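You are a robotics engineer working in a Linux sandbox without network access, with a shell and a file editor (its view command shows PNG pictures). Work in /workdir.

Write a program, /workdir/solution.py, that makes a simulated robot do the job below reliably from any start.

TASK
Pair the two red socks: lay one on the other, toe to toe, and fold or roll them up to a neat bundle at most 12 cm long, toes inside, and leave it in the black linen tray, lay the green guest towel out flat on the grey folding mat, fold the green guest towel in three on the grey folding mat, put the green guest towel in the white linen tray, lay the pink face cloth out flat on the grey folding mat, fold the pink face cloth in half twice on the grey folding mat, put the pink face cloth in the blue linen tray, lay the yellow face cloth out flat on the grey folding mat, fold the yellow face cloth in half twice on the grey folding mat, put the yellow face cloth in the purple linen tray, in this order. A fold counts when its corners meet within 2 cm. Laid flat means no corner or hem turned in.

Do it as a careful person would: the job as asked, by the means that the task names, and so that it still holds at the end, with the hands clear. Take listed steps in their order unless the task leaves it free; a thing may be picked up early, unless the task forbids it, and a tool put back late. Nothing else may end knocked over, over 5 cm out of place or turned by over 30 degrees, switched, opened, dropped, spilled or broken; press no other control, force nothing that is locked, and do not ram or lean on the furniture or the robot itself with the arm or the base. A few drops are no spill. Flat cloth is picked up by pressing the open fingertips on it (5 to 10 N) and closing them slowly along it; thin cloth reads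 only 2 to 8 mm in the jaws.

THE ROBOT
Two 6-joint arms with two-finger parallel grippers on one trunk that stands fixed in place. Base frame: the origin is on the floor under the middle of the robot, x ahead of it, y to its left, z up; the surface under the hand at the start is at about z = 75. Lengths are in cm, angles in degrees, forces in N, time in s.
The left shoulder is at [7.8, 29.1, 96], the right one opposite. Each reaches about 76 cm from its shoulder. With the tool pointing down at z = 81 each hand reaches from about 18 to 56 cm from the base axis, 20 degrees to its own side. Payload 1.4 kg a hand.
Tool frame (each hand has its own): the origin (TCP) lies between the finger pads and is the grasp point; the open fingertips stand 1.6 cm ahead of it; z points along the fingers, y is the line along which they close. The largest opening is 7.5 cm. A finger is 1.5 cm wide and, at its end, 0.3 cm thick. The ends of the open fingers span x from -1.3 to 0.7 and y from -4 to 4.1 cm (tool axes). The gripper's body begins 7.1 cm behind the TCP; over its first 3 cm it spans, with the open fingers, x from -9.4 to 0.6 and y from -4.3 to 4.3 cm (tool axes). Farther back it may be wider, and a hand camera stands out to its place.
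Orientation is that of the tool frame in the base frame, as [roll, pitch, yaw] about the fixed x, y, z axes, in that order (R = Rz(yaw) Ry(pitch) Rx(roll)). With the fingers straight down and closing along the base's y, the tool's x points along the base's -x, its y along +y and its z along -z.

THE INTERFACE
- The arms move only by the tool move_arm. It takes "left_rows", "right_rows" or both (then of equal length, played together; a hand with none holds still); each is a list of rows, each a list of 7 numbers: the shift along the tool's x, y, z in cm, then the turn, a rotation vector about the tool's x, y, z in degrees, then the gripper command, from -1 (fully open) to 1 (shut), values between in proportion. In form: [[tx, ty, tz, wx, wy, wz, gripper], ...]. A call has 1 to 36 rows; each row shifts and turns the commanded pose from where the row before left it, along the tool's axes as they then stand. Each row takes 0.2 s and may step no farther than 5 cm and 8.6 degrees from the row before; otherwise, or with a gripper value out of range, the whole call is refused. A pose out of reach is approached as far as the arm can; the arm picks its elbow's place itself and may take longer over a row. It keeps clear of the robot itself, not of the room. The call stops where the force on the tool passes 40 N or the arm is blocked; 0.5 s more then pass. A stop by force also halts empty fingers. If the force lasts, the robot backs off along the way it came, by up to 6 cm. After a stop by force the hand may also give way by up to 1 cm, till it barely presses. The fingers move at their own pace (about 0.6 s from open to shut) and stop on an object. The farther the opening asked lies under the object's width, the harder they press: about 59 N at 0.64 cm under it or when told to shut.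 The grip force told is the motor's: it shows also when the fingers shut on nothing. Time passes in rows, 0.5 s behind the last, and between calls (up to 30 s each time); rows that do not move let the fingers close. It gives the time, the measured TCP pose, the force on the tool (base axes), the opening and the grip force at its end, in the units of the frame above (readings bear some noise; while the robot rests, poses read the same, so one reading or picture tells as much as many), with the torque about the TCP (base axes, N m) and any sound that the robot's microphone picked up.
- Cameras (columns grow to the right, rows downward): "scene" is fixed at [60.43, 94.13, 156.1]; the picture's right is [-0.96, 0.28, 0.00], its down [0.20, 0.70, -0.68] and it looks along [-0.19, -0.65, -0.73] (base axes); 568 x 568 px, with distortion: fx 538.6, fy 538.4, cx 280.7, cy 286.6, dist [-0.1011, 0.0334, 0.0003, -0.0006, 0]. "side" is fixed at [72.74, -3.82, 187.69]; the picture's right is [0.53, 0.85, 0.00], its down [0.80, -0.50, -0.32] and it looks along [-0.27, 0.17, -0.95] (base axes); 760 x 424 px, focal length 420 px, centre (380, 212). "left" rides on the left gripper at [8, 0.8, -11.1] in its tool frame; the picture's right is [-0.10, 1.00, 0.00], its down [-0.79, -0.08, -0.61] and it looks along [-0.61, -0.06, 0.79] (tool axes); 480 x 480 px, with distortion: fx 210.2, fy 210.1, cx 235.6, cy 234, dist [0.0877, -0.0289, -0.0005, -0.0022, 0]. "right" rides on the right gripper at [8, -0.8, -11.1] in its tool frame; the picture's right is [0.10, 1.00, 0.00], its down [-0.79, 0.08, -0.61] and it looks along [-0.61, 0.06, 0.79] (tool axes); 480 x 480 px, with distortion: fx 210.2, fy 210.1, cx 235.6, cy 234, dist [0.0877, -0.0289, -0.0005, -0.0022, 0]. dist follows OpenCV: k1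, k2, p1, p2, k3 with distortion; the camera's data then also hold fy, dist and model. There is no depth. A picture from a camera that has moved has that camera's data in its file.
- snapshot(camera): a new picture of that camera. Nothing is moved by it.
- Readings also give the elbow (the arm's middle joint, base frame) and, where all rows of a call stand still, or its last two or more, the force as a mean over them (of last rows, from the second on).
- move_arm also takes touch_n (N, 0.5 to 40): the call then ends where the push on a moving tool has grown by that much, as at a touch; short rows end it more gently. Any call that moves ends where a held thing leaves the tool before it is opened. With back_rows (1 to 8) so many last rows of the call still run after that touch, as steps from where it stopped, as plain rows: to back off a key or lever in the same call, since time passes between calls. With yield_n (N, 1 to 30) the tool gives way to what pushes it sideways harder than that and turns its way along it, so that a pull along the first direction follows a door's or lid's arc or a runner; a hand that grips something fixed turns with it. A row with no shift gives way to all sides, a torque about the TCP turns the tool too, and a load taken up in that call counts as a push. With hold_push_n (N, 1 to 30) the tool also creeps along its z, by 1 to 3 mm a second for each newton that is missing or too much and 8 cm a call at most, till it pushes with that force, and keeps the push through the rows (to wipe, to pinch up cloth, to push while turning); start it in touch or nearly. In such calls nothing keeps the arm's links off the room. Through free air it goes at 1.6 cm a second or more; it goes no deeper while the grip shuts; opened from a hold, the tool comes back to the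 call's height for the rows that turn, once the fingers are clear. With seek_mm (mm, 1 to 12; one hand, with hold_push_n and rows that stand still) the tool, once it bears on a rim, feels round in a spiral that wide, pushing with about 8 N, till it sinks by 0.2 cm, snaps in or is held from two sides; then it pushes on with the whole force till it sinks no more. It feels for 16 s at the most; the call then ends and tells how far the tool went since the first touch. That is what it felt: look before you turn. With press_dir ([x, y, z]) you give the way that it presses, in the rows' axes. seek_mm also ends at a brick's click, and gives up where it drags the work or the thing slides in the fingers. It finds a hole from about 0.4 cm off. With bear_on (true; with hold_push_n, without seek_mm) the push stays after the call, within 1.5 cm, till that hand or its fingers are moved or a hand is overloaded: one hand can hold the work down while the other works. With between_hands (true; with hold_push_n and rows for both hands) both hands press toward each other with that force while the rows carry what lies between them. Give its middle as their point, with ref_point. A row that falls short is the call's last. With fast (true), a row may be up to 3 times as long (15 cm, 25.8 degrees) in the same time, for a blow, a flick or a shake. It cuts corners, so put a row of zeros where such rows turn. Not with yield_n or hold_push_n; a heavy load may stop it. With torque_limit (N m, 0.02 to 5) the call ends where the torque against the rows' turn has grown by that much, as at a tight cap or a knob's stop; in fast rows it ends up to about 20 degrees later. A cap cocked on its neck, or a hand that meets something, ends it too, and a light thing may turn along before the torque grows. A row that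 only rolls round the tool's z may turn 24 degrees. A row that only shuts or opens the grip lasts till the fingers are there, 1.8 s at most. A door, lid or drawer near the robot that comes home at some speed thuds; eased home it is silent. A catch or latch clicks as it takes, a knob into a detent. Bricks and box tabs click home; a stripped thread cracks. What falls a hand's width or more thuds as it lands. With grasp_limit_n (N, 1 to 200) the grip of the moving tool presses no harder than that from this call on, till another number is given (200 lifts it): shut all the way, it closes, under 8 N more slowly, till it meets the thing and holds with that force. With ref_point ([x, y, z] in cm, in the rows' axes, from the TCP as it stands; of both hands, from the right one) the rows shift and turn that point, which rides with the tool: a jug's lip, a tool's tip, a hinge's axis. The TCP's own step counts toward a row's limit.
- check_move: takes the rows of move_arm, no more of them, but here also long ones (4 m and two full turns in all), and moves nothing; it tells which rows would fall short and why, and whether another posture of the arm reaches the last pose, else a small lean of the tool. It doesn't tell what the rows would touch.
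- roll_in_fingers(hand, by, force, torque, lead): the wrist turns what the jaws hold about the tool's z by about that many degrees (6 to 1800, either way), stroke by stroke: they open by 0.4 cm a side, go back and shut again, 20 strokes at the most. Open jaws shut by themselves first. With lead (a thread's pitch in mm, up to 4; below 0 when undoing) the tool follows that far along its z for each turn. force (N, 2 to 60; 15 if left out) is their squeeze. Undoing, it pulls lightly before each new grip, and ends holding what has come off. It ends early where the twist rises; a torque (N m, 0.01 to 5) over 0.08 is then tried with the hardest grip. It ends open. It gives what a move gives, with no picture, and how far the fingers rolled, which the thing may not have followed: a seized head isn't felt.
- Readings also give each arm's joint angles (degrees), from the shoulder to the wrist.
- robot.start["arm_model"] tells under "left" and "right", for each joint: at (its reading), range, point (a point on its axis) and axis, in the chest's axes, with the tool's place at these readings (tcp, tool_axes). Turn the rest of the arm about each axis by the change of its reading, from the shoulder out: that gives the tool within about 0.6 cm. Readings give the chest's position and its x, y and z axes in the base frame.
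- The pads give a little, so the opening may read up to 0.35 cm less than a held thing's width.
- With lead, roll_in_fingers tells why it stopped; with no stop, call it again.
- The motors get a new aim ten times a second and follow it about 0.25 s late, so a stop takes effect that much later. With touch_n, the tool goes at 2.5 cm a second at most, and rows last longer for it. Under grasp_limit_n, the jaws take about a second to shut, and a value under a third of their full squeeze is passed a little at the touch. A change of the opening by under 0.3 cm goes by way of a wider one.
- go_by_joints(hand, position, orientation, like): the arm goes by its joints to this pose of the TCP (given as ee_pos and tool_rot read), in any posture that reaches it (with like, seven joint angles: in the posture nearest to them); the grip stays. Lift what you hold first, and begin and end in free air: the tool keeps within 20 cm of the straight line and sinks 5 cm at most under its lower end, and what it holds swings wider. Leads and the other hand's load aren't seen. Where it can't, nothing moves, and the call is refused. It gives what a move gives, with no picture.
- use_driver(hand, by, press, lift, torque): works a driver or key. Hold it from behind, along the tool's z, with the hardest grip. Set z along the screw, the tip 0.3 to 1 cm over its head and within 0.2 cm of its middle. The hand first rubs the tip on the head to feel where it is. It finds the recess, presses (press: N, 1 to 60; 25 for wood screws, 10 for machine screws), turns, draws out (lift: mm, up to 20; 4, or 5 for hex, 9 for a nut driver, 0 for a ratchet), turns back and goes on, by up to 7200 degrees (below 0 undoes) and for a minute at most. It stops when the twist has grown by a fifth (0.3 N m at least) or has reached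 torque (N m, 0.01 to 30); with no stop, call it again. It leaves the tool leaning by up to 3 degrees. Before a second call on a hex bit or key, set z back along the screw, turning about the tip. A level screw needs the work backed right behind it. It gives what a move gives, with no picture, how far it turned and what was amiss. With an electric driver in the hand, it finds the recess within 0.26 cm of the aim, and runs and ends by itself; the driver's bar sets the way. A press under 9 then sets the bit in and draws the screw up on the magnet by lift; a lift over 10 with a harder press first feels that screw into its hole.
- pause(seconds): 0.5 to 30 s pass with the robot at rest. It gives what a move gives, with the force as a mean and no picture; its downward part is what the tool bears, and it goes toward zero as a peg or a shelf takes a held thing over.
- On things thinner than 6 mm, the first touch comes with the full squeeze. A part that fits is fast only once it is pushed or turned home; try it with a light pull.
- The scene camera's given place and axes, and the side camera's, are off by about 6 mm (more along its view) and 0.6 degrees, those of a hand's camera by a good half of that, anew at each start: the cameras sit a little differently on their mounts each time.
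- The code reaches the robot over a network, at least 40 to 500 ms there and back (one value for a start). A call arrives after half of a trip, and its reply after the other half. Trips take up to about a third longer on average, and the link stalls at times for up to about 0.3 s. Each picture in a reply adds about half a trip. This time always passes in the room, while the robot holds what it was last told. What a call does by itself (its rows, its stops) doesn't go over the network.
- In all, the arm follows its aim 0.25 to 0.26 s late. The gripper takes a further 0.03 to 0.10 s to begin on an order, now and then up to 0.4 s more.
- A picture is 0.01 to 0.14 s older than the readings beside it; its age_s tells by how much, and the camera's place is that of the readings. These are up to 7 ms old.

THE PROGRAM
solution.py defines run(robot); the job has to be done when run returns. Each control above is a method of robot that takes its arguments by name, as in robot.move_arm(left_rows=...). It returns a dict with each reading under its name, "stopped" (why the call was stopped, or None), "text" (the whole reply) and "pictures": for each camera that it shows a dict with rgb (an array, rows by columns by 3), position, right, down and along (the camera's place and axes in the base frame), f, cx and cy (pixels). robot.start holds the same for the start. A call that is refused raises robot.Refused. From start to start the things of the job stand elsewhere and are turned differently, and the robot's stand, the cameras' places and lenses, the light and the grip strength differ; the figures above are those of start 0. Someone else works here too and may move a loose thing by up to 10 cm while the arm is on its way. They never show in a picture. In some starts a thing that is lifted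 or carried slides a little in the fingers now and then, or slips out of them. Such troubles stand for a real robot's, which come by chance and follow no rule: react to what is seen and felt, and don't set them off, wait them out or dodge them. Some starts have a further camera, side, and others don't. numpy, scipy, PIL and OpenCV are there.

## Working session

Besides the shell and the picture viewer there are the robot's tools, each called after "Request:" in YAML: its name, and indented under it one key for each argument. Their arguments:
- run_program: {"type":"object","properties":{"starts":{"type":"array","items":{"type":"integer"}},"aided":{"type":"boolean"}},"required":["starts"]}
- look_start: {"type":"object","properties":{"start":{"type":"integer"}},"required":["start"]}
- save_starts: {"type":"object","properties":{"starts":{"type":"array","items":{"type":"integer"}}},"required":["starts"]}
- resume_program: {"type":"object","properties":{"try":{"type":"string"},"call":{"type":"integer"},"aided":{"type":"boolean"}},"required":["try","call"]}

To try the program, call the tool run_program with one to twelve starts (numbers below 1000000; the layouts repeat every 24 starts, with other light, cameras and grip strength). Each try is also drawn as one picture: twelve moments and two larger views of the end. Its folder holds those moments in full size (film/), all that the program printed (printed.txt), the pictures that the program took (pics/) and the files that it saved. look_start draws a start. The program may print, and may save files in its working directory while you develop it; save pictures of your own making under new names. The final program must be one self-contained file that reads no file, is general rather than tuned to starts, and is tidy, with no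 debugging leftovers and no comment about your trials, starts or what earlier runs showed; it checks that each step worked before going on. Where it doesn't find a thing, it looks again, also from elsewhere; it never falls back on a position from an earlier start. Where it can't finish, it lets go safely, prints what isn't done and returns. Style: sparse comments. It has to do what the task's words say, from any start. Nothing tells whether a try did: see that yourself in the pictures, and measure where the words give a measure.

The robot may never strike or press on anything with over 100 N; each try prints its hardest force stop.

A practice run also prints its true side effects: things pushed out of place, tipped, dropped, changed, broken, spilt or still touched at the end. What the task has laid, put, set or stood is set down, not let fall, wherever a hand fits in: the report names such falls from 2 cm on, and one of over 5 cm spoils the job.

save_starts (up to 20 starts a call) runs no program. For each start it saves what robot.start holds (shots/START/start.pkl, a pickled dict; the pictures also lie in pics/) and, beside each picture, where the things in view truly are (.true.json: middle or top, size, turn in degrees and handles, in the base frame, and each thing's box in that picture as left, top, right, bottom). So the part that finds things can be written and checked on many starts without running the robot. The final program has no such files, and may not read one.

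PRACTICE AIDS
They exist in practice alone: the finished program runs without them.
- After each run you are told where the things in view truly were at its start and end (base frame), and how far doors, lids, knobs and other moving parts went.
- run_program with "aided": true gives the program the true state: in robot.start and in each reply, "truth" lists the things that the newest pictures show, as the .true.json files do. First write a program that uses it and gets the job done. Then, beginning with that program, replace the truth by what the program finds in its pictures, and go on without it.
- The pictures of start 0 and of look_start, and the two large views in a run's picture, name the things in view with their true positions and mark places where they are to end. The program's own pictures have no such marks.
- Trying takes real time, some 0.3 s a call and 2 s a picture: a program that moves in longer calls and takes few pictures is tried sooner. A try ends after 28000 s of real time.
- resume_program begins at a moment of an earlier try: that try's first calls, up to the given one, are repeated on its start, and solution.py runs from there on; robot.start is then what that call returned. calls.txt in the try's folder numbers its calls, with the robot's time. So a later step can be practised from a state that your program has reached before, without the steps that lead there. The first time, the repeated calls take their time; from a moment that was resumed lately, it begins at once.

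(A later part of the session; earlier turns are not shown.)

Request:
run_program:
  starts: [222,227,231,234,246,251,255,258]
  aided: false

```text
start 222: the program crashed; ended at 87 s after 42 calls; force stops 0; side effects: none; picture: runs/045_start222/film.png
truly, at the start (base frame, cm): linen sock top [67.7, 37.4, 75.4], turned 50.0 degrees; red sock middle [27.4, 6.4, 75.7], its own corners (two of the hem, then the upper outer ends) [[20.0, -6.1, 75.8], [33.5, 4.0, 75.8], [30.8, 21.3, 75.8], [25.3, 20.0, 76.0]], the middle of its top edge [26.1, 3.9, 75.4], 100% lying open; red sock middle [43.3, 4.6, 75.7], its own corners (two of the hem, then the upper outer ends) [[37.3, -8.6, 75.8], [49.7, 2.8, 75.8], [45.3, 19.7, 75.8], [39.9, 18.0, 76.0]], the middle of its top edge [42.4, 1.9, 75.4], 100% lying open; green guest towel middle [61.6, 10.4, 77.0], its own corners [[64.8, 16.6, 75.3], [71.1, 9.2, 75.9], [53.0, 2.0, 75.4], [52.2, 19.9, 75.3]], 31% lying open; grey folding mat top [34.0, 2.2, 75.3], turned 90.0 degrees; linen towel top [32.4, 32.9, 75.4], turned -89.0 degrees; pink face cloth middle [38.7, -31.1, 76.9], its own corners [[31.2, -26.3, 76.1], [35.8, -33.5, 75.3], [35.5, -41.9, 75.2], [34.2, -23.3, 76.7]], 29% lying open; linen pink top [26.0, 51.4, 75.4], turned -90.0 degrees; yellow face cloth middle [61.5, -16.1, 76.5], its own corners [[70.2, -10.9, 75.7], [68.1, -21.2, 75.3], [60.7, -28.5, 75.3], [64.8, -6.5, 75.3]], 36% lying open; linen yellow top [44.5, 51.8, 75.4], turned -91.0 degrees; white linen tray middle [32.4, 32.9, 76.5], turned -89.0 degrees; blue linen tray middle [26.0, 51.4, 76.5], turned -90.0 degrees; purple linen tray middle [44.5, 51.8, 76.5], turned -91.0 degrees; black linen tray middle [67.7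, 37.4, 76.5], turned 50.0 degrees
truly, at the end (base frame, cm): linen sock top [67.7, 37.4, 75.4], turned 50.0 degrees; red sock middle [68.1, 37.6, 77.0], its own corners (two of the hem, then the upper outer ends) [[67.0, 37.6, 76.8], [64.9, 41.1, 78.3], [64.9, 39.7, 75.6], [65.7, 34.1, 75.6]], the middle of its top edge [64.9, 34.5, 77.4], 36% lying open; red sock middle [68.4, 36.8, 76.9], its own corners (two of the hem, then the upper outer ends) [[66.0, 37.9, 76.5], [64.7, 39.4, 78.2], [64.6, 39.5, 75.9], [64.6, 34.1, 75.8]], the middle of its top edge [66.9, 33.9, 76.4], 29% lying open; green guest towel middle [61.6, 10.4, 77.0], its own corners [[64.8, 16.6, 75.3], [71.1, 9.2, 75.9], [53.0, 2.0, 75.4], [52.2, 19.9, 75.3]], 31% lying open; grey folding mat top [34.0, 2.2, 75.3], turned 90.0 degrees; linen towel top [32.4, 32.9, 75.4], turned -89.0 degrees; pink face cloth middle [38.7, -31.1, 76.9], its own corners [[31.2, -26.3, 76.1], [35.8, -33.5, 75.3], [35.5, -41.9, 75.2], [34.2, -23.3, 76.7]], 29% lying open; linen pink top [26.0, 51.4, 75.4], turned -90.0 degrees; yellow face cloth middle [61.5, -16.1, 76.5], its own corners [[70.2, -10.9, 75.7], [68.1, -21.2, 75.3], [60.7, -28.5, 75.3], [64.8, -6.5, 75.3]], 36% lying open; linen yellow top [44.5, 51.8, 75.4], turned -91.0 degrees; blue linen tray middle [26.0, 51.4, 76.5], turned -90.0 degrees; white linen tray middle [32.4, 32.9, 76.5], turned -89.0 degrees; address label middle [37.5, 68.0, 82.5], turned -90.0 degrees; purple linen tray middle [44.5, 51.8, 76.5], turned -91.0 degrees; label feeder middle [40.1, 68.0, 78.7], turned -90.0 degrees; red tape gun middle [35.3, 82.9, 77.9], turned 2.0 degrees
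stack 4; fold_socks 24;   stop 34 stopped in row 10 (left hand): the held thing left the tool; the comma
fold_socks 42; lay_in 72; SOCKS DONE 87 593
Traceback (most recent call last):
  File "solution.py", line 1827, in run
    raise RuntimeError("sock trial only")
RuntimeError: sock trial only

start 227: the program crashed; ended at 95 s after 41 calls; force stops 0; side effects: none; picture: runs/045_start227/film.png
truly, at the start (base frame, cm): linen sock top [68.9, 47.3, 75.4], turned -20.0 degrees; red sock middle [26.4, 4.6, 75.7], its own corners (two of the hem, then the upper outer ends) [[17.9, -7.3, 75.8], [32.3, 1.5, 75.8], [31.2, 19.0, 75.8], [25.5, 18.3, 76.0]], the middle of its top edge [25.0, 2.1, 75.4], 100% lying open; red sock middle [42.9, 3.6, 75.7], its own corners (two of the hem, then the upper outer ends) [[37.0, -9.8, 75.8], [49.3, 1.8, 75.8], [44.7, 18.7, 75.8], [39.3, 16.9, 76.0]], the middle of its top edge [42.0, 0.8, 75.4], 100% lying open; green guest towel middle [62.3, 17.3, 77.8], its own corners [[62.7, 25.3, 75.3], [70.4, 18.2, 75.8], [54.9, 6.0, 75.4], [65.6, 23.1, 80.4]], 21% lying open; grey folding mat top [34.0, 7.2, 75.3], turned 90.0 degrees; linen towel top [33.0, 38.7, 75.4], turned -90.0 degrees; pink face cloth middle [37.0, -26.8, 77.0], its own corners [[29.4, -21.9, 76.3], [33.9, -29.0, 75.3], [33.7, -37.7, 75.1], [33.2, -18.3, 76.6]], 29% lying open; linen pink top [26.0, 56.4, 75.4], turned -90.0 degrees; yellow face cloth middle [64.2, -10.2, 76.8], its own corners [[72.4, -4.4, 76.4], [71.8, -13.0, 76.5], [66.9, -22.4, 76.1], [63.5, -1.6, 75.3]], 31% lying open; linen yellow top [44.5, 56.7, 75.4], turned -91.0 degrees; white linen tray middle [33.0, 38.7, 76.5], turned -90.0 degrees
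truly, at the end (base frame, cm): linen sock top [68.9, 47.3, 75.4], turned -20.0 degrees; red sock middle [68.2, 45.5, 77.4], its own corners (two of the hem, then the upper outer ends) [[70.2, 43.9, 76.5], [64.7, 48.2, 80.8], [65.2, 47.3, 75.7], [66.4, 41.8, 75.6]], the middle of its top edge [65.8, 42.3, 77.1], 33% lying open; red sock middle [68.2, 45.3, 77.2], its own corners (two of the hem, then the upper outer ends) [[64.7, 44.1, 76.7], [63.6, 46.3, 79.6], [65.3, 46.8, 76.1], [66.4, 42.0, 76.8]], the middle of its top edge [68.9, 44.1, 77.5], 30% lying open; green guest towel middle [62.3, 17.3, 77.8], its own corners [[62.7, 25.3, 75.3], [70.4, 18.2, 75.8], [54.9, 6.0, 75.4], [65.6, 23.1, 80.4]], 21% lying open; grey folding mat top [34.0, 7.2, 75.3], turned 90.0 degrees; linen towel top [33.0, 38.7, 75.4], turned -90.0 degrees; pink face cloth middle [37.0, -26.8, 77.0], its own corners [[29.4, -21.9, 76.3], [33.9, -29.0, 75.3], [33.7, -37.7, 75.1], [33.2, -18.3, 76.6]], 29% lying open; linen pink top [26.0, 56.4, 75.4], turned -90.0 degrees; yellow face cloth middle [64.2, -10.2, 76.8], its own corners [[72.4, -4.4, 76.4], [71.8, -13.0, 76.5], [66.9, -22.4, 76.1], [63.5, -1.6, 75.3]], 31% lying open; linen yellow top [44.5, 56.7, 75.4], turned -91.0 degrees; blue linen tray middle [26.0, 56.4, 76.5], turned -90.0 degrees; white linen tray middle [33.0, 38.7, 76.5], turned -90.0 degrees; purple linen tray middle [44.5, 56.7, 76.5], turned -91.0 degrees; address label middle [37.5, 73.0, 82.5], turned -90.0 degrees; label feeder middle [40.1, 73.0, 78.7], turned -90.0 degrees
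stack 4; fold_socks 27; fold_socks 46; lay_in 79; SOCKS DONE 95 565
Traceback (most recent call last):
  File "solution.py", line 1827, in run
    raise RuntimeError("sock trial only")
RuntimeError: sock trial only

start 231: the program crashed; ended at 90 s after 43 calls; force stops 0; side effects: none; picture: runs/045_start231/film.png
truly, at the start (base frame, cm): linen sock top [68.3, 43.5, 75.4], turned -123.0 degrees; red sock middle [26.4, 9.6, 75.7], its own corners (two of the hem, then the upper outer ends) [[19.8, -3.4, 75.8], [32.7, 7.4, 75.8], [29.0, 24.6, 75.8], [23.5, 23.0, 76.0]], the middle of its top edge [25.3, 6.9, 75.4], 100% lying open; red sock middle [42.3, 16.6, 75.7], its own corners (two of the hem, then the upper outer ends) [[35.7, 3.6, 75.8], [48.5, 14.4, 75.8], [44.9, 31.5, 75.9], [39.4, 30.0, 76.0]], the middle of its top edge [41.2, 13.9, 75.4], 100% lying open; green guest towel middle [61.4, 17.9, 77.0], its own corners [[63.2, 26.3, 75.3], [71.1, 19.2, 75.8], [55.5, 7.4, 75.4], [49.4, 24.8, 75.6]], 32% lying open; grey folding mat top [34.0, 12.2, 75.3], turned 90.0 degrees; linen towel top [33.0, 43.7, 75.4], turned -90.0 degrees; pink face cloth middle [34.2, -20.8, 77.0], its own corners [[27.7, -14.5, 76.2], [31.1, -22.3, 75.3], [27.7, -30.3, 75.3], [31.5, -13.0, 76.1]], 30% lying open; linen pink top [25.4, 61.5, 75.4], turned -90.0 degrees; yellow face cloth middle [58.3, -7.7, 76.7], its own corners [[67.3, -4.3, 76.6], [64.0, -13.1, 75.8], [57.0, -20.0, 75.3], [61.9, 1.4, 75.3]], 33% lying open; linen yellow top [44.0, 61.4, 75.4], turned -90.0 degrees; white linen tray middle [33.0, 43.7, 76.5], turned -90.0 degrees
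truly, at the end (base frame, cm): linen sock top [68.3, 43.5, 75.4], turned -123.0 degrees; red sock middle [67.8, 42.2, 77.2], its own corners (two of the hem, then the upper outer ends) [[70.0, 41.9, 76.8], [62.9, 44.2, 78.7], [64.9, 43.3, 75.5], [66.3, 39.5, 75.5]], the middle of its top edge [65.4, 38.3, 76.9], 36% lying open; red sock middle [68.2, 42.0, 77.2], its own corners (two of the hem, then the upper outer ends) [[67.8, 41.9, 76.8], [63.0, 42.9, 78.2], [64.7, 43.5, 76.2], [66.1, 39.5, 75.8]], the middle of its top edge [67.1, 38.5, 76.1], 29% lying open; green guest towel middle [61.4, 17.9, 77.0], its own corners [[63.2, 26.3, 75.3], [71.1, 19.2, 75.8], [55.5, 7.4, 75.4], [49.4, 24.8, 75.6]], 32% lying open; grey folding mat top [34.0, 12.2, 75.3], turned 90.0 degrees; linen towel top [33.0, 43.7, 75.4], turned -90.0 degrees; pink face cloth middle [34.2, -20.8, 77.0], its own corners [[27.7, -14.5, 76.2], [31.1, -22.3, 75.3], [27.7, -30.3, 75.3], [31.5, -13.0, 76.1]], 30% lying open; linen pink top [25.4, 61.5, 75.4], turned -90.0 degrees; yellow face cloth middle [58.3, -7.7, 76.7], its own corners [[67.3, -4.3, 76.6], [64.0, -13.1, 75.8], [57.0, -20.0, 75.3], [61.9, 1.4, 75.3]], 33% lying open; linen yellow top [44.0, 61.4, 75.4], turned -90.0 degrees; blue linen tray middle [25.4, 61.5, 76.5], turned -90.0 degrees; white linen tray middle [33.0, 43.7, 76.5], turned -90.0 degrees; purple linen tray middle [44.0, 61.4, 76.5], turned -90.0 degrees; address label middle [37.5, 78.0, 82.5], turned -90.0 degrees; label feeder middle [40.1, 78.0, 78.7], turned -90.0 degrees
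stack 7; fold_socks 28; fold_socks 45; lay_in 75; SOCKS DONE 90 580
Traceback (most recent call last):
  File "solution.py", line 1827, in run
    raise RuntimeError("sock trial only")
RuntimeError: sock trial only

start 234: the program crashed; ended at 94 s after 45 calls; force stops 0; side effects: none; picture: runs/045_start234/film.png
truly, at the start (base frame, cm): linen sock top [63.3, 36.0, 75.4], turned -4.0 degrees; red sock middle [26.7, 4.4, 75.7], its own corners (two of the hem, then the upper outer ends) [[18.1, -7.4, 75.8], [32.5, 1.2, 75.8], [31.7, 18.7, 75.8], [26.0, 18.1, 76.0]], the middle of its top edge [25.2, 1.9, 75.4], 100% lying open; red sock middle [43.9, 3.7, 75.7], its own corners (two of the hem, then the upper outer ends) [[38.1, -9.6, 75.8], [50.3, 1.9, 75.8], [45.7, 18.8, 75.8], [40.3, 17.0, 76.0]], the middle of its top edge [43.0, 1.0, 75.4], 100% lying open; green guest towel middle [61.9, 12.3, 77.7], its own corners [[62.3, 18.9, 75.3], [70.3, 13.4, 75.8], [54.6, 1.3, 75.4], [64.0, 17.0, 80.9]], 23% lying open; grey folding mat top [34.0, 2.2, 75.3], turned 90.0 degrees; linen towel top [33.0, 33.7, 75.4], turned -90.0 degrees; pink face cloth middle [34.5, -30.9, 77.2], its own corners [[30.6, -22.5, 76.1], [31.2, -31.4, 75.3], [28.7, -37.0, 80.0], [34.2, -21.0, 75.4]], 28% lying open; linen pink top [24.0, 53.1, 75.4], turned -87.0 degrees; yellow face cloth middle [60.0, -20.8, 76.9], its own corners [[68.8, -15.9, 77.3], [68.0, -23.4, 75.5], [60.4, -33.7, 76.9], [60.7, -12.7, 75.3]], 32% lying open; linen yellow top [44.0, 51.4, 75.4], turned -90.0 degrees; white linen tray middle [33.0, 33.7, 76.5], turned -90.0 degrees; blue linen tray middle [24.0, 53.1, 76.5], turned -87.0 degrees; purple linen tray middle [44.0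, 51.4, 76.5], turned -90.0 degrees
truly, at the end (base frame, cm): linen sock top [63.3, 36.0, 75.4], turned -4.0 degrees; red sock middle [64.0, 35.5, 77.2], its own corners (two of the hem, then the upper outer ends) [[63.7, 34.4, 76.7], [61.6, 39.8, 79.2], [60.0, 36.9, 75.6], [60.9, 31.5, 75.7]], the middle of its top edge [60.6, 32.9, 78.0], 36% lying open; red sock middle [63.9, 35.6, 77.1], its own corners (two of the hem, then the upper outer ends) [[60.8, 36.1, 77.0], [60.5, 38.5, 78.9], [59.8, 37.4, 75.9], [60.1, 32.6, 76.6]], the middle of its top edge [63.2, 33.4, 76.9], 29% lying open; green guest towel middle [61.9, 12.3, 77.7], its own corners [[62.3, 18.9, 75.3], [70.3, 13.4, 75.8], [54.6, 1.3, 75.4], [64.0, 17.0, 80.9]], 23% lying open; grey folding mat top [34.0, 2.2, 75.3], turned 90.0 degrees; linen towel top [33.0, 33.7, 75.4], turned -90.0 degrees; pink face cloth middle [34.5, -30.9, 77.2], its own corners [[30.6, -22.5, 76.1], [31.2, -31.4, 75.3], [28.7, -37.0, 80.0], [34.2, -21.0, 75.4]], 28% lying open; linen pink top [24.0, 53.1, 75.4], turned -87.0 degrees; yellow face cloth middle [60.0, -20.8, 76.9], its own corners [[68.8, -15.9, 77.3], [68.0, -23.4, 75.5], [60.4, -33.7, 76.9], [60.7, -12.7, 75.3]], 32% lying open; linen yellow top [44.0, 51.4, 75.4], turned -90.0 degrees; blue linen tray middle [24.0, 53.1, 76.5], turned -87.0 degrees; white linen tray middle [33.0, 33.7, 76.5], turned -90.0 degrees; address label middle [37.5, 68.0, 82.5], turned -90.0 degrees; purple linen tray middle [44.0, 51.4, 76.5], turned -90.0 degrees; label feeder middle [40.1, 68.0, 78.7], turned -90.0 degrees; red tape gun middle [35.3, 82.9, 77.9], turned 2.0 degrees
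stack 6; fold_socks 27; fold_socks 50; lay_in 80; SOCKS DONE 94 774
Traceback (most recent call last):
  File "solution.py", line 1827, in run
    raise RuntimeError("sock trial only")
RuntimeError: sock trial only

start 246: the program crashed; ended at 357 s after 150 calls; force stops 0; side effects: wash sock0 is still touched; picture: runs/045_start246/film.png
truly, at the start (base frame, cm): linen sock top [67.7, 37.4, 75.4], turned 50.0 degrees; red sock middle [27.4, 6.4, 75.7], its own corners (two of the hem, then the upper outer ends) [[20.0, -6.1, 75.8], [33.5, 4.0, 75.8], [30.8, 21.3, 75.8], [25.3, 20.0, 76.0]], the middle of its top edge [26.1, 3.9, 75.4], 100% lying open; red sock middle [43.3, 4.6, 75.7], its own corners (two of the hem, then the upper outer ends) [[37.3, -8.6, 75.8], [49.7, 2.8, 75.8], [45.3, 19.7, 75.8], [39.9, 18.0, 76.0]], the middle of its top edge [42.4, 1.9, 75.4], 100% lying open; green guest towel middle [61.6, 10.4, 77.0], its own corners [[64.8, 16.6, 75.3], [71.1, 9.2, 75.9], [53.0, 2.0, 75.4], [52.2, 19.9, 75.3]], 31% lying open; grey folding mat top [34.0, 2.2, 75.3], turned 90.0 degrees; linen towel top [32.4, 32.9, 75.4], turned -89.0 degrees; pink face cloth middle [38.7, -31.1, 76.9], its own corners [[31.2, -26.3, 76.1], [35.8, -33.5, 75.3], [35.5, -41.9, 75.2], [34.2, -23.3, 76.7]], 29% lying open; linen pink top [26.0, 51.4, 75.4], turned -90.0 degrees; yellow face cloth middle [61.5, -16.1, 76.5], its own corners [[70.2, -10.9, 75.7], [68.1, -21.2, 75.3], [60.7, -28.5, 75.3], [64.8, -6.5, 75.3]], 36% lying open; linen yellow top [44.5, 51.8, 75.4], turned -91.0 degrees; white linen tray middle [32.4, 32.9, 76.5], turned -89.0 degrees; blue linen tray middle [26.0, 51.4, 76.5], turned -90.0 degrees; purple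 linen tray middle [44.5, 51.8, 76.5], turned -91.0 degrees; black linen tray middle [67.7, 37.4, 76.5], turned 50.0 degrees
truly, at the end (base frame, cm): linen sock top [68.1, 37.5, 75.4], turned 50.0 degrees; red sock middle [29.3, -19.7, 79.0], its own corners (two of the hem, then the upper outer ends) [[31.6, -16.3, 76.4], [25.3, -21.8, 84.9], [37.8, -21.0, 75.4], [35.8, -16.1, 76.2]], the middle of its top edge [25.7, -19.4, 81.1], 49% lying open; red sock middle [26.4, -18.1, 76.3], its own corners (two of the hem, then the upper outer ends) [[25.6, -19.1, 76.4], [29.0, -22.8, 76.4], [26.4, -20.2, 75.2], [22.2, -18.5, 76.0]], the middle of its top edge [24.1, -19.6, 76.2], 33% lying open; green guest towel middle [61.6, 10.4, 77.0], its own corners [[64.8, 16.6, 75.3], [71.1, 9.2, 75.9], [53.0, 2.0, 75.4], [52.2, 19.9, 75.3]], 31% lying open; grey folding mat top [34.0, 2.2, 75.3], turned 90.0 degrees; linen towel top [32.4, 32.9, 75.4], turned -89.0 degrees; pink face cloth middle [38.7, -31.1, 76.9], its own corners [[31.2, -26.3, 76.1], [35.8, -33.5, 75.3], [35.5, -41.9, 75.2], [34.2, -23.3, 76.7]], 29% lying open; linen pink top [26.0, 51.4, 75.4], turned -90.0 degrees; yellow face cloth middle [61.5, -16.1, 76.5], its own corners [[70.2, -10.9, 75.7], [68.1, -21.2, 75.3], [60.7, -28.5, 75.3], [64.8, -6.5, 75.3]], 36% lying open; linen yellow top [44.5, 51.8, 75.4], turned -91.0 degrees
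truly, parts that move: light switch rocker turns from -7 (shut) to 7 (open) degrees: -7 at the start, -7 to -7 on the way, -7 at the end
stack 7; fold_socks 28; fold_socks 48; lay_in 98; UPSET the bundle has come open 119
straighten 133; straighten 144; straighten 158; straighten 196; straighten 226; straighten 253; fold_socks 280; fold_socks 316;   stop 326 stopped in row 14 (right hand): the held thing left the tool; the comm
Traceback (most recent call last):
  File "solution.py", line 1825, in run
    v.get_bearings(); v.do_socks(); v.stand_down()
                      ~~~~~~~~~~^^
  File "solution.py", line 1766, in do_socks
    return self.stow_bundle(self.bundle(socks[0]), socks[0])
           ~~~~~~~~~~~~~~~~^^^^^^^^^^^^^^^^^^^^^^^^^^^^^^^^^
  File "solution.py", line 1748, in stow_bundle
    if self.pinch(outline, grips, hover=6):
       ~~~~~~~~~~^^^^^^^^^^^^^^^^^^^^^^^^^
  File "solution.py", line 1136, in pinch
    if not self.reach_down(outline, grips, hover):
           ~~~~~~~~~~~~~~~^^^^^^^^^^^^^^^^^^^^^^^
  File "solution.py", line 1092, in reach_down
    close = Patch([self.look(h, own=False)], patch.colour, g.tip[:2], 8, patch.z)
                   ~~~~~~~~~^^^^^^^^^^^^^^
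  File "solution.py", line 476, in look
    return self.view_of(name, self.robot.snapshot(camera=name)["pictures"][name], **options)
                              ~~~~~~~~~~~~~~~~~~~^^^^^^^^^^^^^
  File "solution.py", line 1816, in snapshot
    self.check(); return self.r.snapshot(**k)
    ~~~~~~~~~~^^
  File "solution.py", line 1810, in check
    if time.time() - self.t0 > 1950: raise RuntimeError("real-time cap of the sock trial")
                                     ^^^^^^^^^^^^^^^^^^^^^^^^^^^^^^^^^^^^^^^^^^^^^^^^^^^^^
RuntimeError: real-time cap of the sock trial

start 251: the program crashed; ended at 109 s after 48 calls; force stops 0; side effects: none; picture: runs/045_start251/film.png
truly, at the start (base frame, cm): linen sock top [68.9, 47.3, 75.4], turned -20.0 degrees; red sock middle [26.4, 4.6, 75.7], its own corners (two of the hem, then the upper outer ends) [[17.9, -7.3, 75.8], [32.3, 1.5, 75.8], [31.2, 19.0, 75.8], [25.5, 18.3, 76.0]], the middle of its top edge [25.0, 2.1, 75.4], 100% lying open; red sock middle [42.9, 3.5, 75.7], its own corners (two of the hem, then the upper outer ends) [[37.0, -9.8, 75.8], [49.3, 1.8, 75.8], [44.7, 18.7, 75.8], [39.3, 16.8, 76.0]], the middle of its top edge [42.0, 0.8, 75.4], 100% lying open; green guest towel middle [62.3, 17.3, 77.8], its own corners [[62.7, 25.3, 75.3], [70.4, 18.2, 75.8], [54.9, 6.0, 75.4], [65.6, 23.1, 80.4]], 21% lying open; grey folding mat top [34.0, 7.2, 75.3], turned 90.0 degrees; linen towel top [33.0, 38.7, 75.4], turned -90.0 degrees; pink face cloth middle [37.0, -26.8, 77.0], its own corners [[29.4, -21.9, 76.3], [33.9, -29.0, 75.3], [33.7, -37.7, 75.1], [33.2, -18.3, 76.6]], 29% lying open; linen pink top [26.0, 56.4, 75.4], turned -90.0 degrees; yellow face cloth middle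 [64.2, -10.2, 76.8], its own corners [[72.4, -4.4, 76.4], [71.8, -13.0, 76.5], [66.9, -22.4, 76.1], [63.5, -1.6, 75.3]], 31% lying open; linen yellow top [44.5, 56.7, 75.4], turned -91.0 degrees; white linen tray middle [33.0, 38.7, 76.5], turned -90.0 degrees; blue linen tray middle [26.0, 56.4, 76.5], turned -90.0 degrees; purple linen tray middle [44.5, 56.7, 76.5], turned -91.0 degrees
truly, at the end (base frame, cm): linen sock top [68.9, 47.3, 75.4], turned -20.0 degrees; red sock middle [68.7, 46.7, 77.3], its own corners (two of the hem, then the upper outer ends) [[71.1, 44.6, 76.5], [65.0, 50.1, 79.5], [65.4, 46.3, 75.5], [67.9, 42.5, 75.8]], the middle of its top edge [67.0, 43.9, 78.3], 39% lying open; red sock middle [69.5, 46.2, 77.3], its own corners (two of the hem, then the upper outer ends) [[71.1, 44.1, 76.2], [64.9, 48.1, 79.0], [65.0, 46.9, 75.6], [67.2, 43.0, 76.3]], the middle of its top edge [69.7, 45.0, 78.0], 29% lying open; green guest towel middle [62.3, 17.3, 77.8], its own corners [[62.7, 25.3, 75.3], [70.4, 18.2, 75.8], [54.9, 6.0, 75.4], [65.6, 23.1, 80.4]], 21% lying open; grey folding mat top [34.0, 7.2, 75.3], turned 90.0 degrees; linen towel top [33.0, 38.7, 75.4], turned -90.0 degrees; pink face cloth middle [37.0, -26.8, 77.0], its own corners [[29.4, -21.9, 76.3], [33.9, -29.0, 75.3], [33.7, -37.7, 75.1], [33.2, -18.3, 76.6]], 29% lying open; linen pink top [26.0, 56.4, 75.4], turned -90.0 degrees; yellow face cloth middle [64.2, -10.2, 76.8], its own corners [[72.4, -4.4, 76.4], [71.8, -13.0, 76.5], [66.9, -22.4, 76.1], [63.5, -1.6, 75.3]], 31% lying open; linen yellow top [44.5, 56.7, 75.4], turned -91.0 degrees; blue linen tray middle [26.0, 56.4, 76.5], turned -90.0 degrees; white linen tray middle [33.0, 38.7, 76.5], turned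 -90.0 degrees; purple linen tray middle [44.5, 56.7, 76.5], turned -91.0 degrees; address label middle [37.5, 73.0, 82.5], turned -90.0 degrees; label feeder middle [40.1, 73.0, 78.7], turned -90.0 degrees
stack 4; fold_socks 26;   stop 37 stopped in row 11 (right hand): the held thing left the tool; the comm
fold_socks 60; lay_in 94; SOCKS DONE 109 772
Traceback (most recent call last):
  File "solution.py", line 1827, in run
    raise RuntimeError("sock trial only")
RuntimeError: sock trial only

start 255: the program crashed; ended at 97 s after 44 calls; force stops 0; side effects: none; picture: runs/045_start255/film.png
truly, at the start (base frame, cm): linen sock top [68.3, 43.5, 75.4], turned -123.0 degrees; red sock middle [26.4, 9.6, 75.7], its own corners (two of the hem, then the upper outer ends) [[19.8, -3.4, 75.8], [32.7, 7.4, 75.8], [29.0, 24.6, 75.8], [23.5, 23.0, 76.0]], the middle of its top edge [25.3, 6.9, 75.4], 100% lying open; red sock middle [42.3, 16.6, 75.7], its own corners (two of the hem, then the upper outer ends) [[35.7, 3.6, 75.8], [48.5, 14.4, 75.8], [44.9, 31.5, 75.9], [39.4, 30.0, 76.0]], the middle of its top edge [41.2, 13.9, 75.4], 100% lying open; green guest towel middle [61.4, 17.9, 77.0], its own corners [[63.2, 26.3, 75.3], [71.1, 19.2, 75.8], [55.5, 7.4, 75.4], [49.4, 24.8, 75.6]], 32% lying open; grey folding mat top [34.0, 12.2, 75.3], turned 90.0 degrees; linen towel top [33.0, 43.7, 75.4], turned -90.0 degrees; pink face cloth middle [34.2, -20.8, 77.0], its own corners [[27.7, -14.5, 76.2], [31.1, -22.3, 75.3], [27.7, -30.3, 75.3], [31.5, -13.0, 76.1]], 30% lying open; linen pink top [25.4, 61.5, 75.4], turned -90.0 degrees; yellow face cloth middle [58.3, -7.7, 76.7], its own corners [[67.3, -4.3, 76.6], [64.0, -13.1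, 75.8], [57.0, -20.0, 75.3], [61.9, 1.4, 75.3]], 33% lying open; linen yellow top [44.0, 61.4, 75.4], turned -90.0 degrees; white linen tray middle [33.0, 43.7, 76.5], turned -90.0 degrees
truly, at the end (base frame, cm): linen sock top [68.3, 43.5, 75.4], turned -123.0 degrees; red sock middle [66.6, 42.5, 77.2], its own corners (two of the hem, then the upper outer ends) [[67.5, 41.1, 76.8], [62.0, 45.9, 78.1], [63.0, 43.8, 75.6], [64.6, 39.1, 75.5]], the middle of its top edge [63.7, 39.1, 78.1], 38% lying open; red sock middle [66.7, 42.2, 77.2], its own corners (two of the hem, then the upper outer ends) [[65.4, 41.8, 76.9], [61.8, 44.6, 77.6], [62.9, 43.8, 75.9], [64.1, 38.7, 76.4]], the middle of its top edge [65.5, 39.4, 77.2], 30% lying open; green guest towel middle [61.4, 17.9, 77.0], its own corners [[63.2, 26.3, 75.3], [71.1, 19.2, 75.8], [55.5, 7.4, 75.4], [49.4, 24.8, 75.6]], 32% lying open; grey folding mat top [34.0, 12.2, 75.3], turned 90.0 degrees; linen towel top [33.0, 43.7, 75.4], turned -90.0 degrees; pink face cloth middle [34.2, -20.8, 77.0], its own corners [[27.7, -14.5, 76.2], [31.1, -22.3, 75.3], [27.7, -30.3, 75.3], [31.5, -13.0, 76.1]], 30% lying open; linen pink top [25.4, 61.5, 75.4], turned -90.0 degrees; yellow face cloth middle [58.3, -7.7, 76.7], its own corners [[67.3, -4.3, 76.6], [64.0, -13.1, 75.8], [57.0, -20.0, 75.3], [61.9, 1.4, 75.3]], 33% lying open; linen yellow top [44.0, 61.4, 75.4], turned -90.0 degrees; blue linen tray middle [25.4, 61.5, 76.5], turned -90.0 degrees; white linen tray middle [33.0, 43.7, 76.5], turned -90.0 degrees; purple linen tray middle [44.0, 61.4, 76.5], turned -90.0 degrees; address label middle [37.5, 78.0, 82.5], turned -90.0 degrees; label feeder middle [40.1, 78.0, 78.7], turned -90.0 degrees
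stack 7; fold_socks 29;   stop 42 stopped in row 8 (left hand): the held thing left the tool; the comman
fold_socks 48; lay_in 80; SOCKS DONE 96 707
Traceback (most recent call last):
  File "solution.py", line 1827, in run
    raise RuntimeError("sock trial only")
RuntimeError: sock trial only

start 258: the program crashed; ended at 95 s after 43 calls; force stops 0; side effects: none; picture: runs/045_start258/film.png
truly, at the start (base frame, cm): linen sock top [63.3, 36.0, 75.4], turned -4.0 degrees; red sock middle [26.7, 4.4, 75.7], its own corners (two of the hem, then the upper outer ends) [[18.1, -7.4, 75.8], [32.5, 1.2, 75.8], [31.7, 18.7, 75.8], [26.0, 18.1, 76.0]], the middle of its top edge [25.2, 1.9, 75.4], 100% lying open; red sock middle [43.9, 3.7, 75.7], its own corners (two of the hem, then the upper outer ends) [[38.1, -9.6, 75.8], [50.3, 1.9, 75.8], [45.7, 18.8, 75.8], [40.3, 17.0, 76.0]], the middle of its top edge [43.0, 1.0, 75.4], 100% lying open; green guest towel middle [61.9, 12.3, 77.7], its own corners [[62.3, 18.9, 75.3], [70.3, 13.4, 75.8], [54.6, 1.3, 75.4], [64.0, 17.0, 80.9]], 23% lying open; grey folding mat top [34.0, 2.2, 75.3], turned 90.0 degrees; linen towel top [33.0, 33.7, 75.4], turned -90.0 degrees; pink face cloth middle [34.5, -30.9, 77.2], its own corners [[30.6, -22.5, 76.1], [31.2, -31.4, 75.3], [28.7, -37.0, 80.0], [34.2, -21.0, 75.4]], 28% lying open; linen pink top [24.0, 53.1, 75.4], turned -87.0 degrees; yellow face cloth middle [60.0, -20.8, 76.9], its own corners [[68.8, -15.9, 77.3], [68.0, -23.4, 75.5], [60.4, -33.7, 76.9], [60.7, -12.7, 75.3]], 32% lying open; linen yellow top [44.0, 51.4, 75.4], turned -90.0 degrees; white linen tray middle [33.0, 33.7, 76.5], turned -90.0 degrees; purple linen tray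 middle [44.0, 51.4, 76.5], turned -90.0 degrees; blue linen tray middle [24.0, 53.1, 76.5], turned -87.0 degrees; black linen tray middle [63.3, 36.0, 76.5], turned -4.0 degrees
truly, at the end (base frame, cm): linen sock top [63.3, 36.0, 75.4], turned -4.0 degrees; red sock middle [64.1, 35.0, 77.4], its own corners (two of the hem, then the upper outer ends) [[66.6, 32.3, 77.4], [60.4, 39.3, 79.2], [60.6, 35.8, 75.5], [62.5, 30.7, 75.8]], the middle of its top edge [60.6, 32.5, 77.3], 38% lying open; red sock middle [64.3, 35.0, 77.2], its own corners (two of the hem, then the upper outer ends) [[63.9, 31.4, 77.1], [59.4, 37.8, 78.2], [60.6, 36.2, 75.6], [61.5, 31.1, 76.8]], the middle of its top edge [64.4, 34.4, 78.4], 30% lying open; green guest towel middle [61.9, 12.3, 77.7], its own corners [[62.3, 18.9, 75.3], [70.3, 13.4, 75.8], [54.6, 1.3, 75.4], [64.0, 17.0, 80.9]], 23% lying open; grey folding mat top [34.0, 2.2, 75.3], turned 90.0 degrees; linen towel top [33.0, 33.7, 75.4], turned -90.0 degrees; pink face cloth middle [34.5, -30.9, 77.2], its own corners [[30.6, -22.5, 76.1], [31.2, -31.4, 75.3], [28.7, -37.0, 80.0], [34.2, -21.0, 75.4]], 28% lying open; linen pink top [24.0, 53.1, 75.4], turned -87.0 degrees; yellow face cloth middle [60.0, -20.8, 76.9], its own corners [[68.8, -15.9, 77.3], [68.0, -23.4, 75.5], [60.4, -33.7, 76.9], [60.7, -12.7, 75.3]], 32% lying open; linen yellow top [44.0, 51.4, 75.4], turned -90.0 degrees; blue linen tray middle [24.0, 53.1, 76.5], turned -87.0 degrees; white linen tray middle [33.0, 33.7, 76.5], turned -90.0 degrees; address label middle [37.5, 68.0, 82.5], turned -90.0 degrees; purple linen tray middle [44.0, 51.4, 76.5], turned -90.0 degrees; label feeder middle [40.1, 68.0, 78.7], turned -90.0 degrees; red tape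 gun middle [35.3, 82.9, 77.9], turned 2.0 degrees
stack 6; fold_socks 28; fold_socks 46; lay_in 80; SOCKS DONE 95 687
Traceback (most recent call last):
  File "solution.py", line 1827, in run
    raise RuntimeError("sock trial only")
RuntimeError: sock trial only
```

```bash
cd /workdir && cp final_044.py solution.py && python3 -c "import ast;ast.parse(open('/workdir/solution.py').read());print('parses')" && wc -l solution.py && cmp final_044.py solution.py && echo same; grep -nE "Capped|time\.time|DEV|open\(|pickle|truth|imwrite|\.save\(" solution.py; tail -45 solution.py
```

```text
parses
1803 solution.py
same
        around, afresh, upsets = self.world.mat(shrink=2), False, 0
        for turn in range(12):
            pieces = self.survey("red", around)[:2]
            socks = [None if afresh else flat_sock(piece, 1.2 if len(pieces) == 2 else 1.45, min(turn, 3)) for piece in pieces]
            around, afresh = np.concatenate([self.world.mat(shrink=2)] + [piece.pts for piece in pieces]), False
            try:
                if len(pieces) == 1 and socks[0]:
                    return self.stow_bundle(self.bundle(socks[0]), socks[0])
                if not (len(pieces) == 2 and all(socks) and self.stack(socks)):
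                    k = socks.index(None) if None in socks else int(np.argmax([piece.centre[0] for piece in pieces]))
                    rest = pieces[k - 1].centre - self.on_mat(0, 0)
                    self.straighten(pieces[k], -3 if len(pieces) == 1 else -7 if rest[0] > 0 else 9)
                elif not self.missed:
                    around = min(pieces, key=lambda piece: norm(piece.centre - self.tip("left")[:2] / 2 - self.tip("right")[:2] / 2)).pts
            except Upset:
                self.stand_down()
                afresh, around, upsets = True, None, upsets + 1
                if upsets > 4:
                    break
        raise Failed("the red socks won't make a neat bundle")


# ---------------------------------------------------------------- the job

TOWEL = (Shape((39.3, 25.2), 1, 1.2, 1.8), Shape((26.3, 25.5), 2, 1.2, 1.5),
         Shape((26.1, 13.2), 3, 1.25, 1.3), Shape((26.1, 13.4), 3, 2.0, 2.6))
FACE_CLOTH = (Shape((24.5, 24.5), 1, 1.2, 1.8), Shape((25.5, 12.2), 2, 1.55, 1.35),
              Shape((12.8, 12.8), 4, 1.15, 1.45), Shape((12.8, 12.8), 4, 1.6, 2.1))
LINENS = (Linen("green", "guest towel", TOWEL, "white", 750), Linen("pink", "face cloth", FACE_CLOTH, "blue", 1200),
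          Linen("yellow", "face cloth", FACE_CLOTH, "purple", 1650))


def run(robot):
    valet = Valet(robot)
    steps = [("pairing the red socks and leaving them in the black tray", valet.do_socks)]
    steps += [(f"folding the {linen.name} and putting it in the {linen.tray} tray", functools.partial(valet.do_linen, linen))
              for linen in LINENS]
    try:
        valet.get_bearings()
        while steps:
            steps[0][1]()
            steps.pop(0)
    except Exception as trouble:
        print(f"Stopped: {trouble}. Not done: {'; '.join(name for name, _ in steps)}.")
    valet.stand_down()
```

```bash
cd /workdir && diff src_043/final_solution.py final_044.py; grep -n "#" final_044.py | head -60
```

```text
1623,1625c1623,1625
< def flat_sock(outline, most):
<     """The piece as a sock, if it is as long as one and covers at most `most` times as much."""
<     if not 0.75 < outline.area / SOCK_AREA < most or outline.length() < 0.8 * SOCK_LENGTH:
---
> def flat_sock(outline, most, slack):
>     """The piece as a sock, if it is as long as one, but for `slack`, and covers at most `most` times as much."""
>     if not 0.75 < outline.area / SOCK_AREA < most or outline.length() < 0.8 * SOCK_LENGTH - slack:
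1628c1628
<     return sock if abs(sock.length - SOCK_LENGTH) < 2.5 else None
---
>     return sock if -2.5 - slack < sock.length - SOCK_LENGTH < 2.5 else None
1650,1651c1650,1651
<     def plan_stack(self, top, low):
<         """Cost and grips for laying one sock on the other by toe and cuff."""
---
>     def plan_stack(self, top, low, deeper):
>         """Cost and grips for laying one sock on the other by cuff and toe, which is taken `deeper` than it need be."""
1654c1654
<                                                      (top.toe, top.foot, low.toe, low.foot, SOCK_BITE + 0.4, 1.5)):
---
>                                                      (top.toe, top.foot, low.toe, low.foot, SOCK_BITE + 0.4 + deeper, 1.5)):
1667,1669c1667,1672
<         cost, grips, top, low = min((self.plan_stack(*pair) for pair in (socks, socks[::-1])),
<                                     key=lambda plan: plan[0] + norm(plan[3].bend - self.on_mat(-6, 0)) / 3)
<         if cost >= BLOCKED:
---
>         for deeper in (0.0, 1.0, 2.0, 3.0):
>             cost, grips, top, low = min((self.plan_stack(*pair, deeper) for pair in (socks, socks[::-1])),
>                                         key=lambda plan: plan[0] + norm(plan[3].bend - self.on_mat(-6, 0)) / 3)
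>             if cost < BLOCKED:
>                 break
>         else:
1703c1706
<             if abs(outline.length() - before.length()) > 2.5:
---
>             if abs(outline.length() - before.length()) > 0.16 * before.length():
1721c1724
<     def plan_bundle(self, outline, pair, tray):
---
>     def plan_bundle(self, outline, pair, tray, squeeze):
1731c1734
<                         least=0.5, lean=(leans[chosen[h]], 7), push=6.0, squeeze=7.0)
---
>                         least=0.5, lean=(leans[chosen[h]], 7), push=6.0, squeeze=squeeze)
1741c1744
<         """Carries the bundle shut, and sets it down in the black tray."""
---
>         """Carries the bundle shut, and sets it down in the black tray; one that gets away is held harder."""
1743,1744c1746,1747
<         for _ in range(3):
<             grips, way = self.plan_bundle(outline, pair, tray)[1:]
---
>         for squeeze in (7.0, 10.0, 14.0, 14.0):
>             (grips, way), around = self.plan_bundle(outline, pair, tray, squeeze)[1:], outline.pts
1746,1748c1749,1752
<                 break
<             outline = self.survey("red", outline.pts, CLOTH_Z + 1.0)[0]
<             if outline.length() > BUNDLE_LENGTH:
---
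>                 self.lay_in(grips, tray, way, 5.5, 4)
>                 around = tray.corners()
>             outline = self.survey("red", around, CLOTH_Z + 1.2)[0]
>             if outline.length() > BUNDLE_LENGTH + 1.3:
1750,1755c1754,1756
<         else:
<             raise Upset("can't get hold of the bundle")
<         self.lay_in(grips, tray, way, 5.5, 4)
<         outline = self.survey("red", tray.corners(), CLOTH_Z + 1.2)[0]
<         if tray.beyond(outline.centre) > 0 or outline.length() > BUNDLE_LENGTH + 1.3:
<             raise Upset("the bundle isn't in its tray")
---
>             if tray.beyond(outline.centre) <= 0:
>                 return
>         raise Upset("the bundle isn't in its tray")
1759c1760
<         for _ in range(12):
---
>         for turn in range(12):
1761c1762
<             socks = [None if afresh else flat_sock(piece, 1.2 if len(pieces) == 2 else 1.45) for piece in pieces]
---
>             socks = [None if afresh else flat_sock(piece, 1.2 if len(pieces) == 2 else 1.45, min(turn, 3)) for piece in pieces]
27:# ---------------------------------------------------------------- geometry
90:# ---------------------------------------------------------------- arm
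94:PLATE = vec(15.4, 41.5, 85.5)  # how far the robot's base plate reaches in x, y and z
96:# the hand as balls in tool axes: place, radius toward the robot's body, radius toward the other arm, lowest height
164:# ---------------------------------------------------------------- pictures
169:# log(R/G), log(B/G) against the grey of the mat
175:# how well a log brightness, taken against the mat's, suits each kind of grey
179:# outlines of the two open fingers about their tips, in the left camera's picture
285:# ---------------------------------------------------------------- calibration
395:# ---------------------------------------------------------------- motion
398:BLOCKED = 10.0  # plans that cost this much can't be carried out
400:# tilts (about x and y) and spins (about z) by which a carrying hand may depart from the axes wished for
478:    # planning
546:    # moving
644:# ---------------------------------------------------------------- shapes
647:STEP = 0.25  # spacing of an outline's points
873:# ---------------------------------------------------------------- handling cloth
951:        self.stacked = []  # where the cloth's corners were last laid on each other
976:    # looking
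1074:    # pinching
1177:# ---------------------------------------------------------------- laying out
1179:CORNER_BITE = 3.0  # from a corner's tip to the inner finger
1180:COMB = 2.6  # how far a corner is stroked out as it is let go
1181:LAST_CALL = 2000.0  # after this time nothing is laid out any more
1209:            # with the outer finger clear of the mat only the top layer is swept up
1375:# ---------------------------------------------------------------- folding and putting away
1377:BITE = 2.6  # from the cloth's edge to the inner finger
1379:SKEWS = (10, 30, 45, 60, 75)  # how far from square to the edge the fingers may close on a corner
1380:TOWEL_FLAP = 12.55  # a first fold that shortens the towel by more makes a long flap
1381:HAUL_Z, HAUL_SLACK = 12.0, 4.9  # a towel hauled at this height trails by that much
1495:            # set off toward the side that stays put, the top layer comes out even when it has gone round the second fold
1526:                # the longer the first flap, the farther out the second crease, so that it doesn't catch the flap's end
1616:# ---------------------------------------------------------------- socks
1781:# ---------------------------------------------------------------- the job
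```

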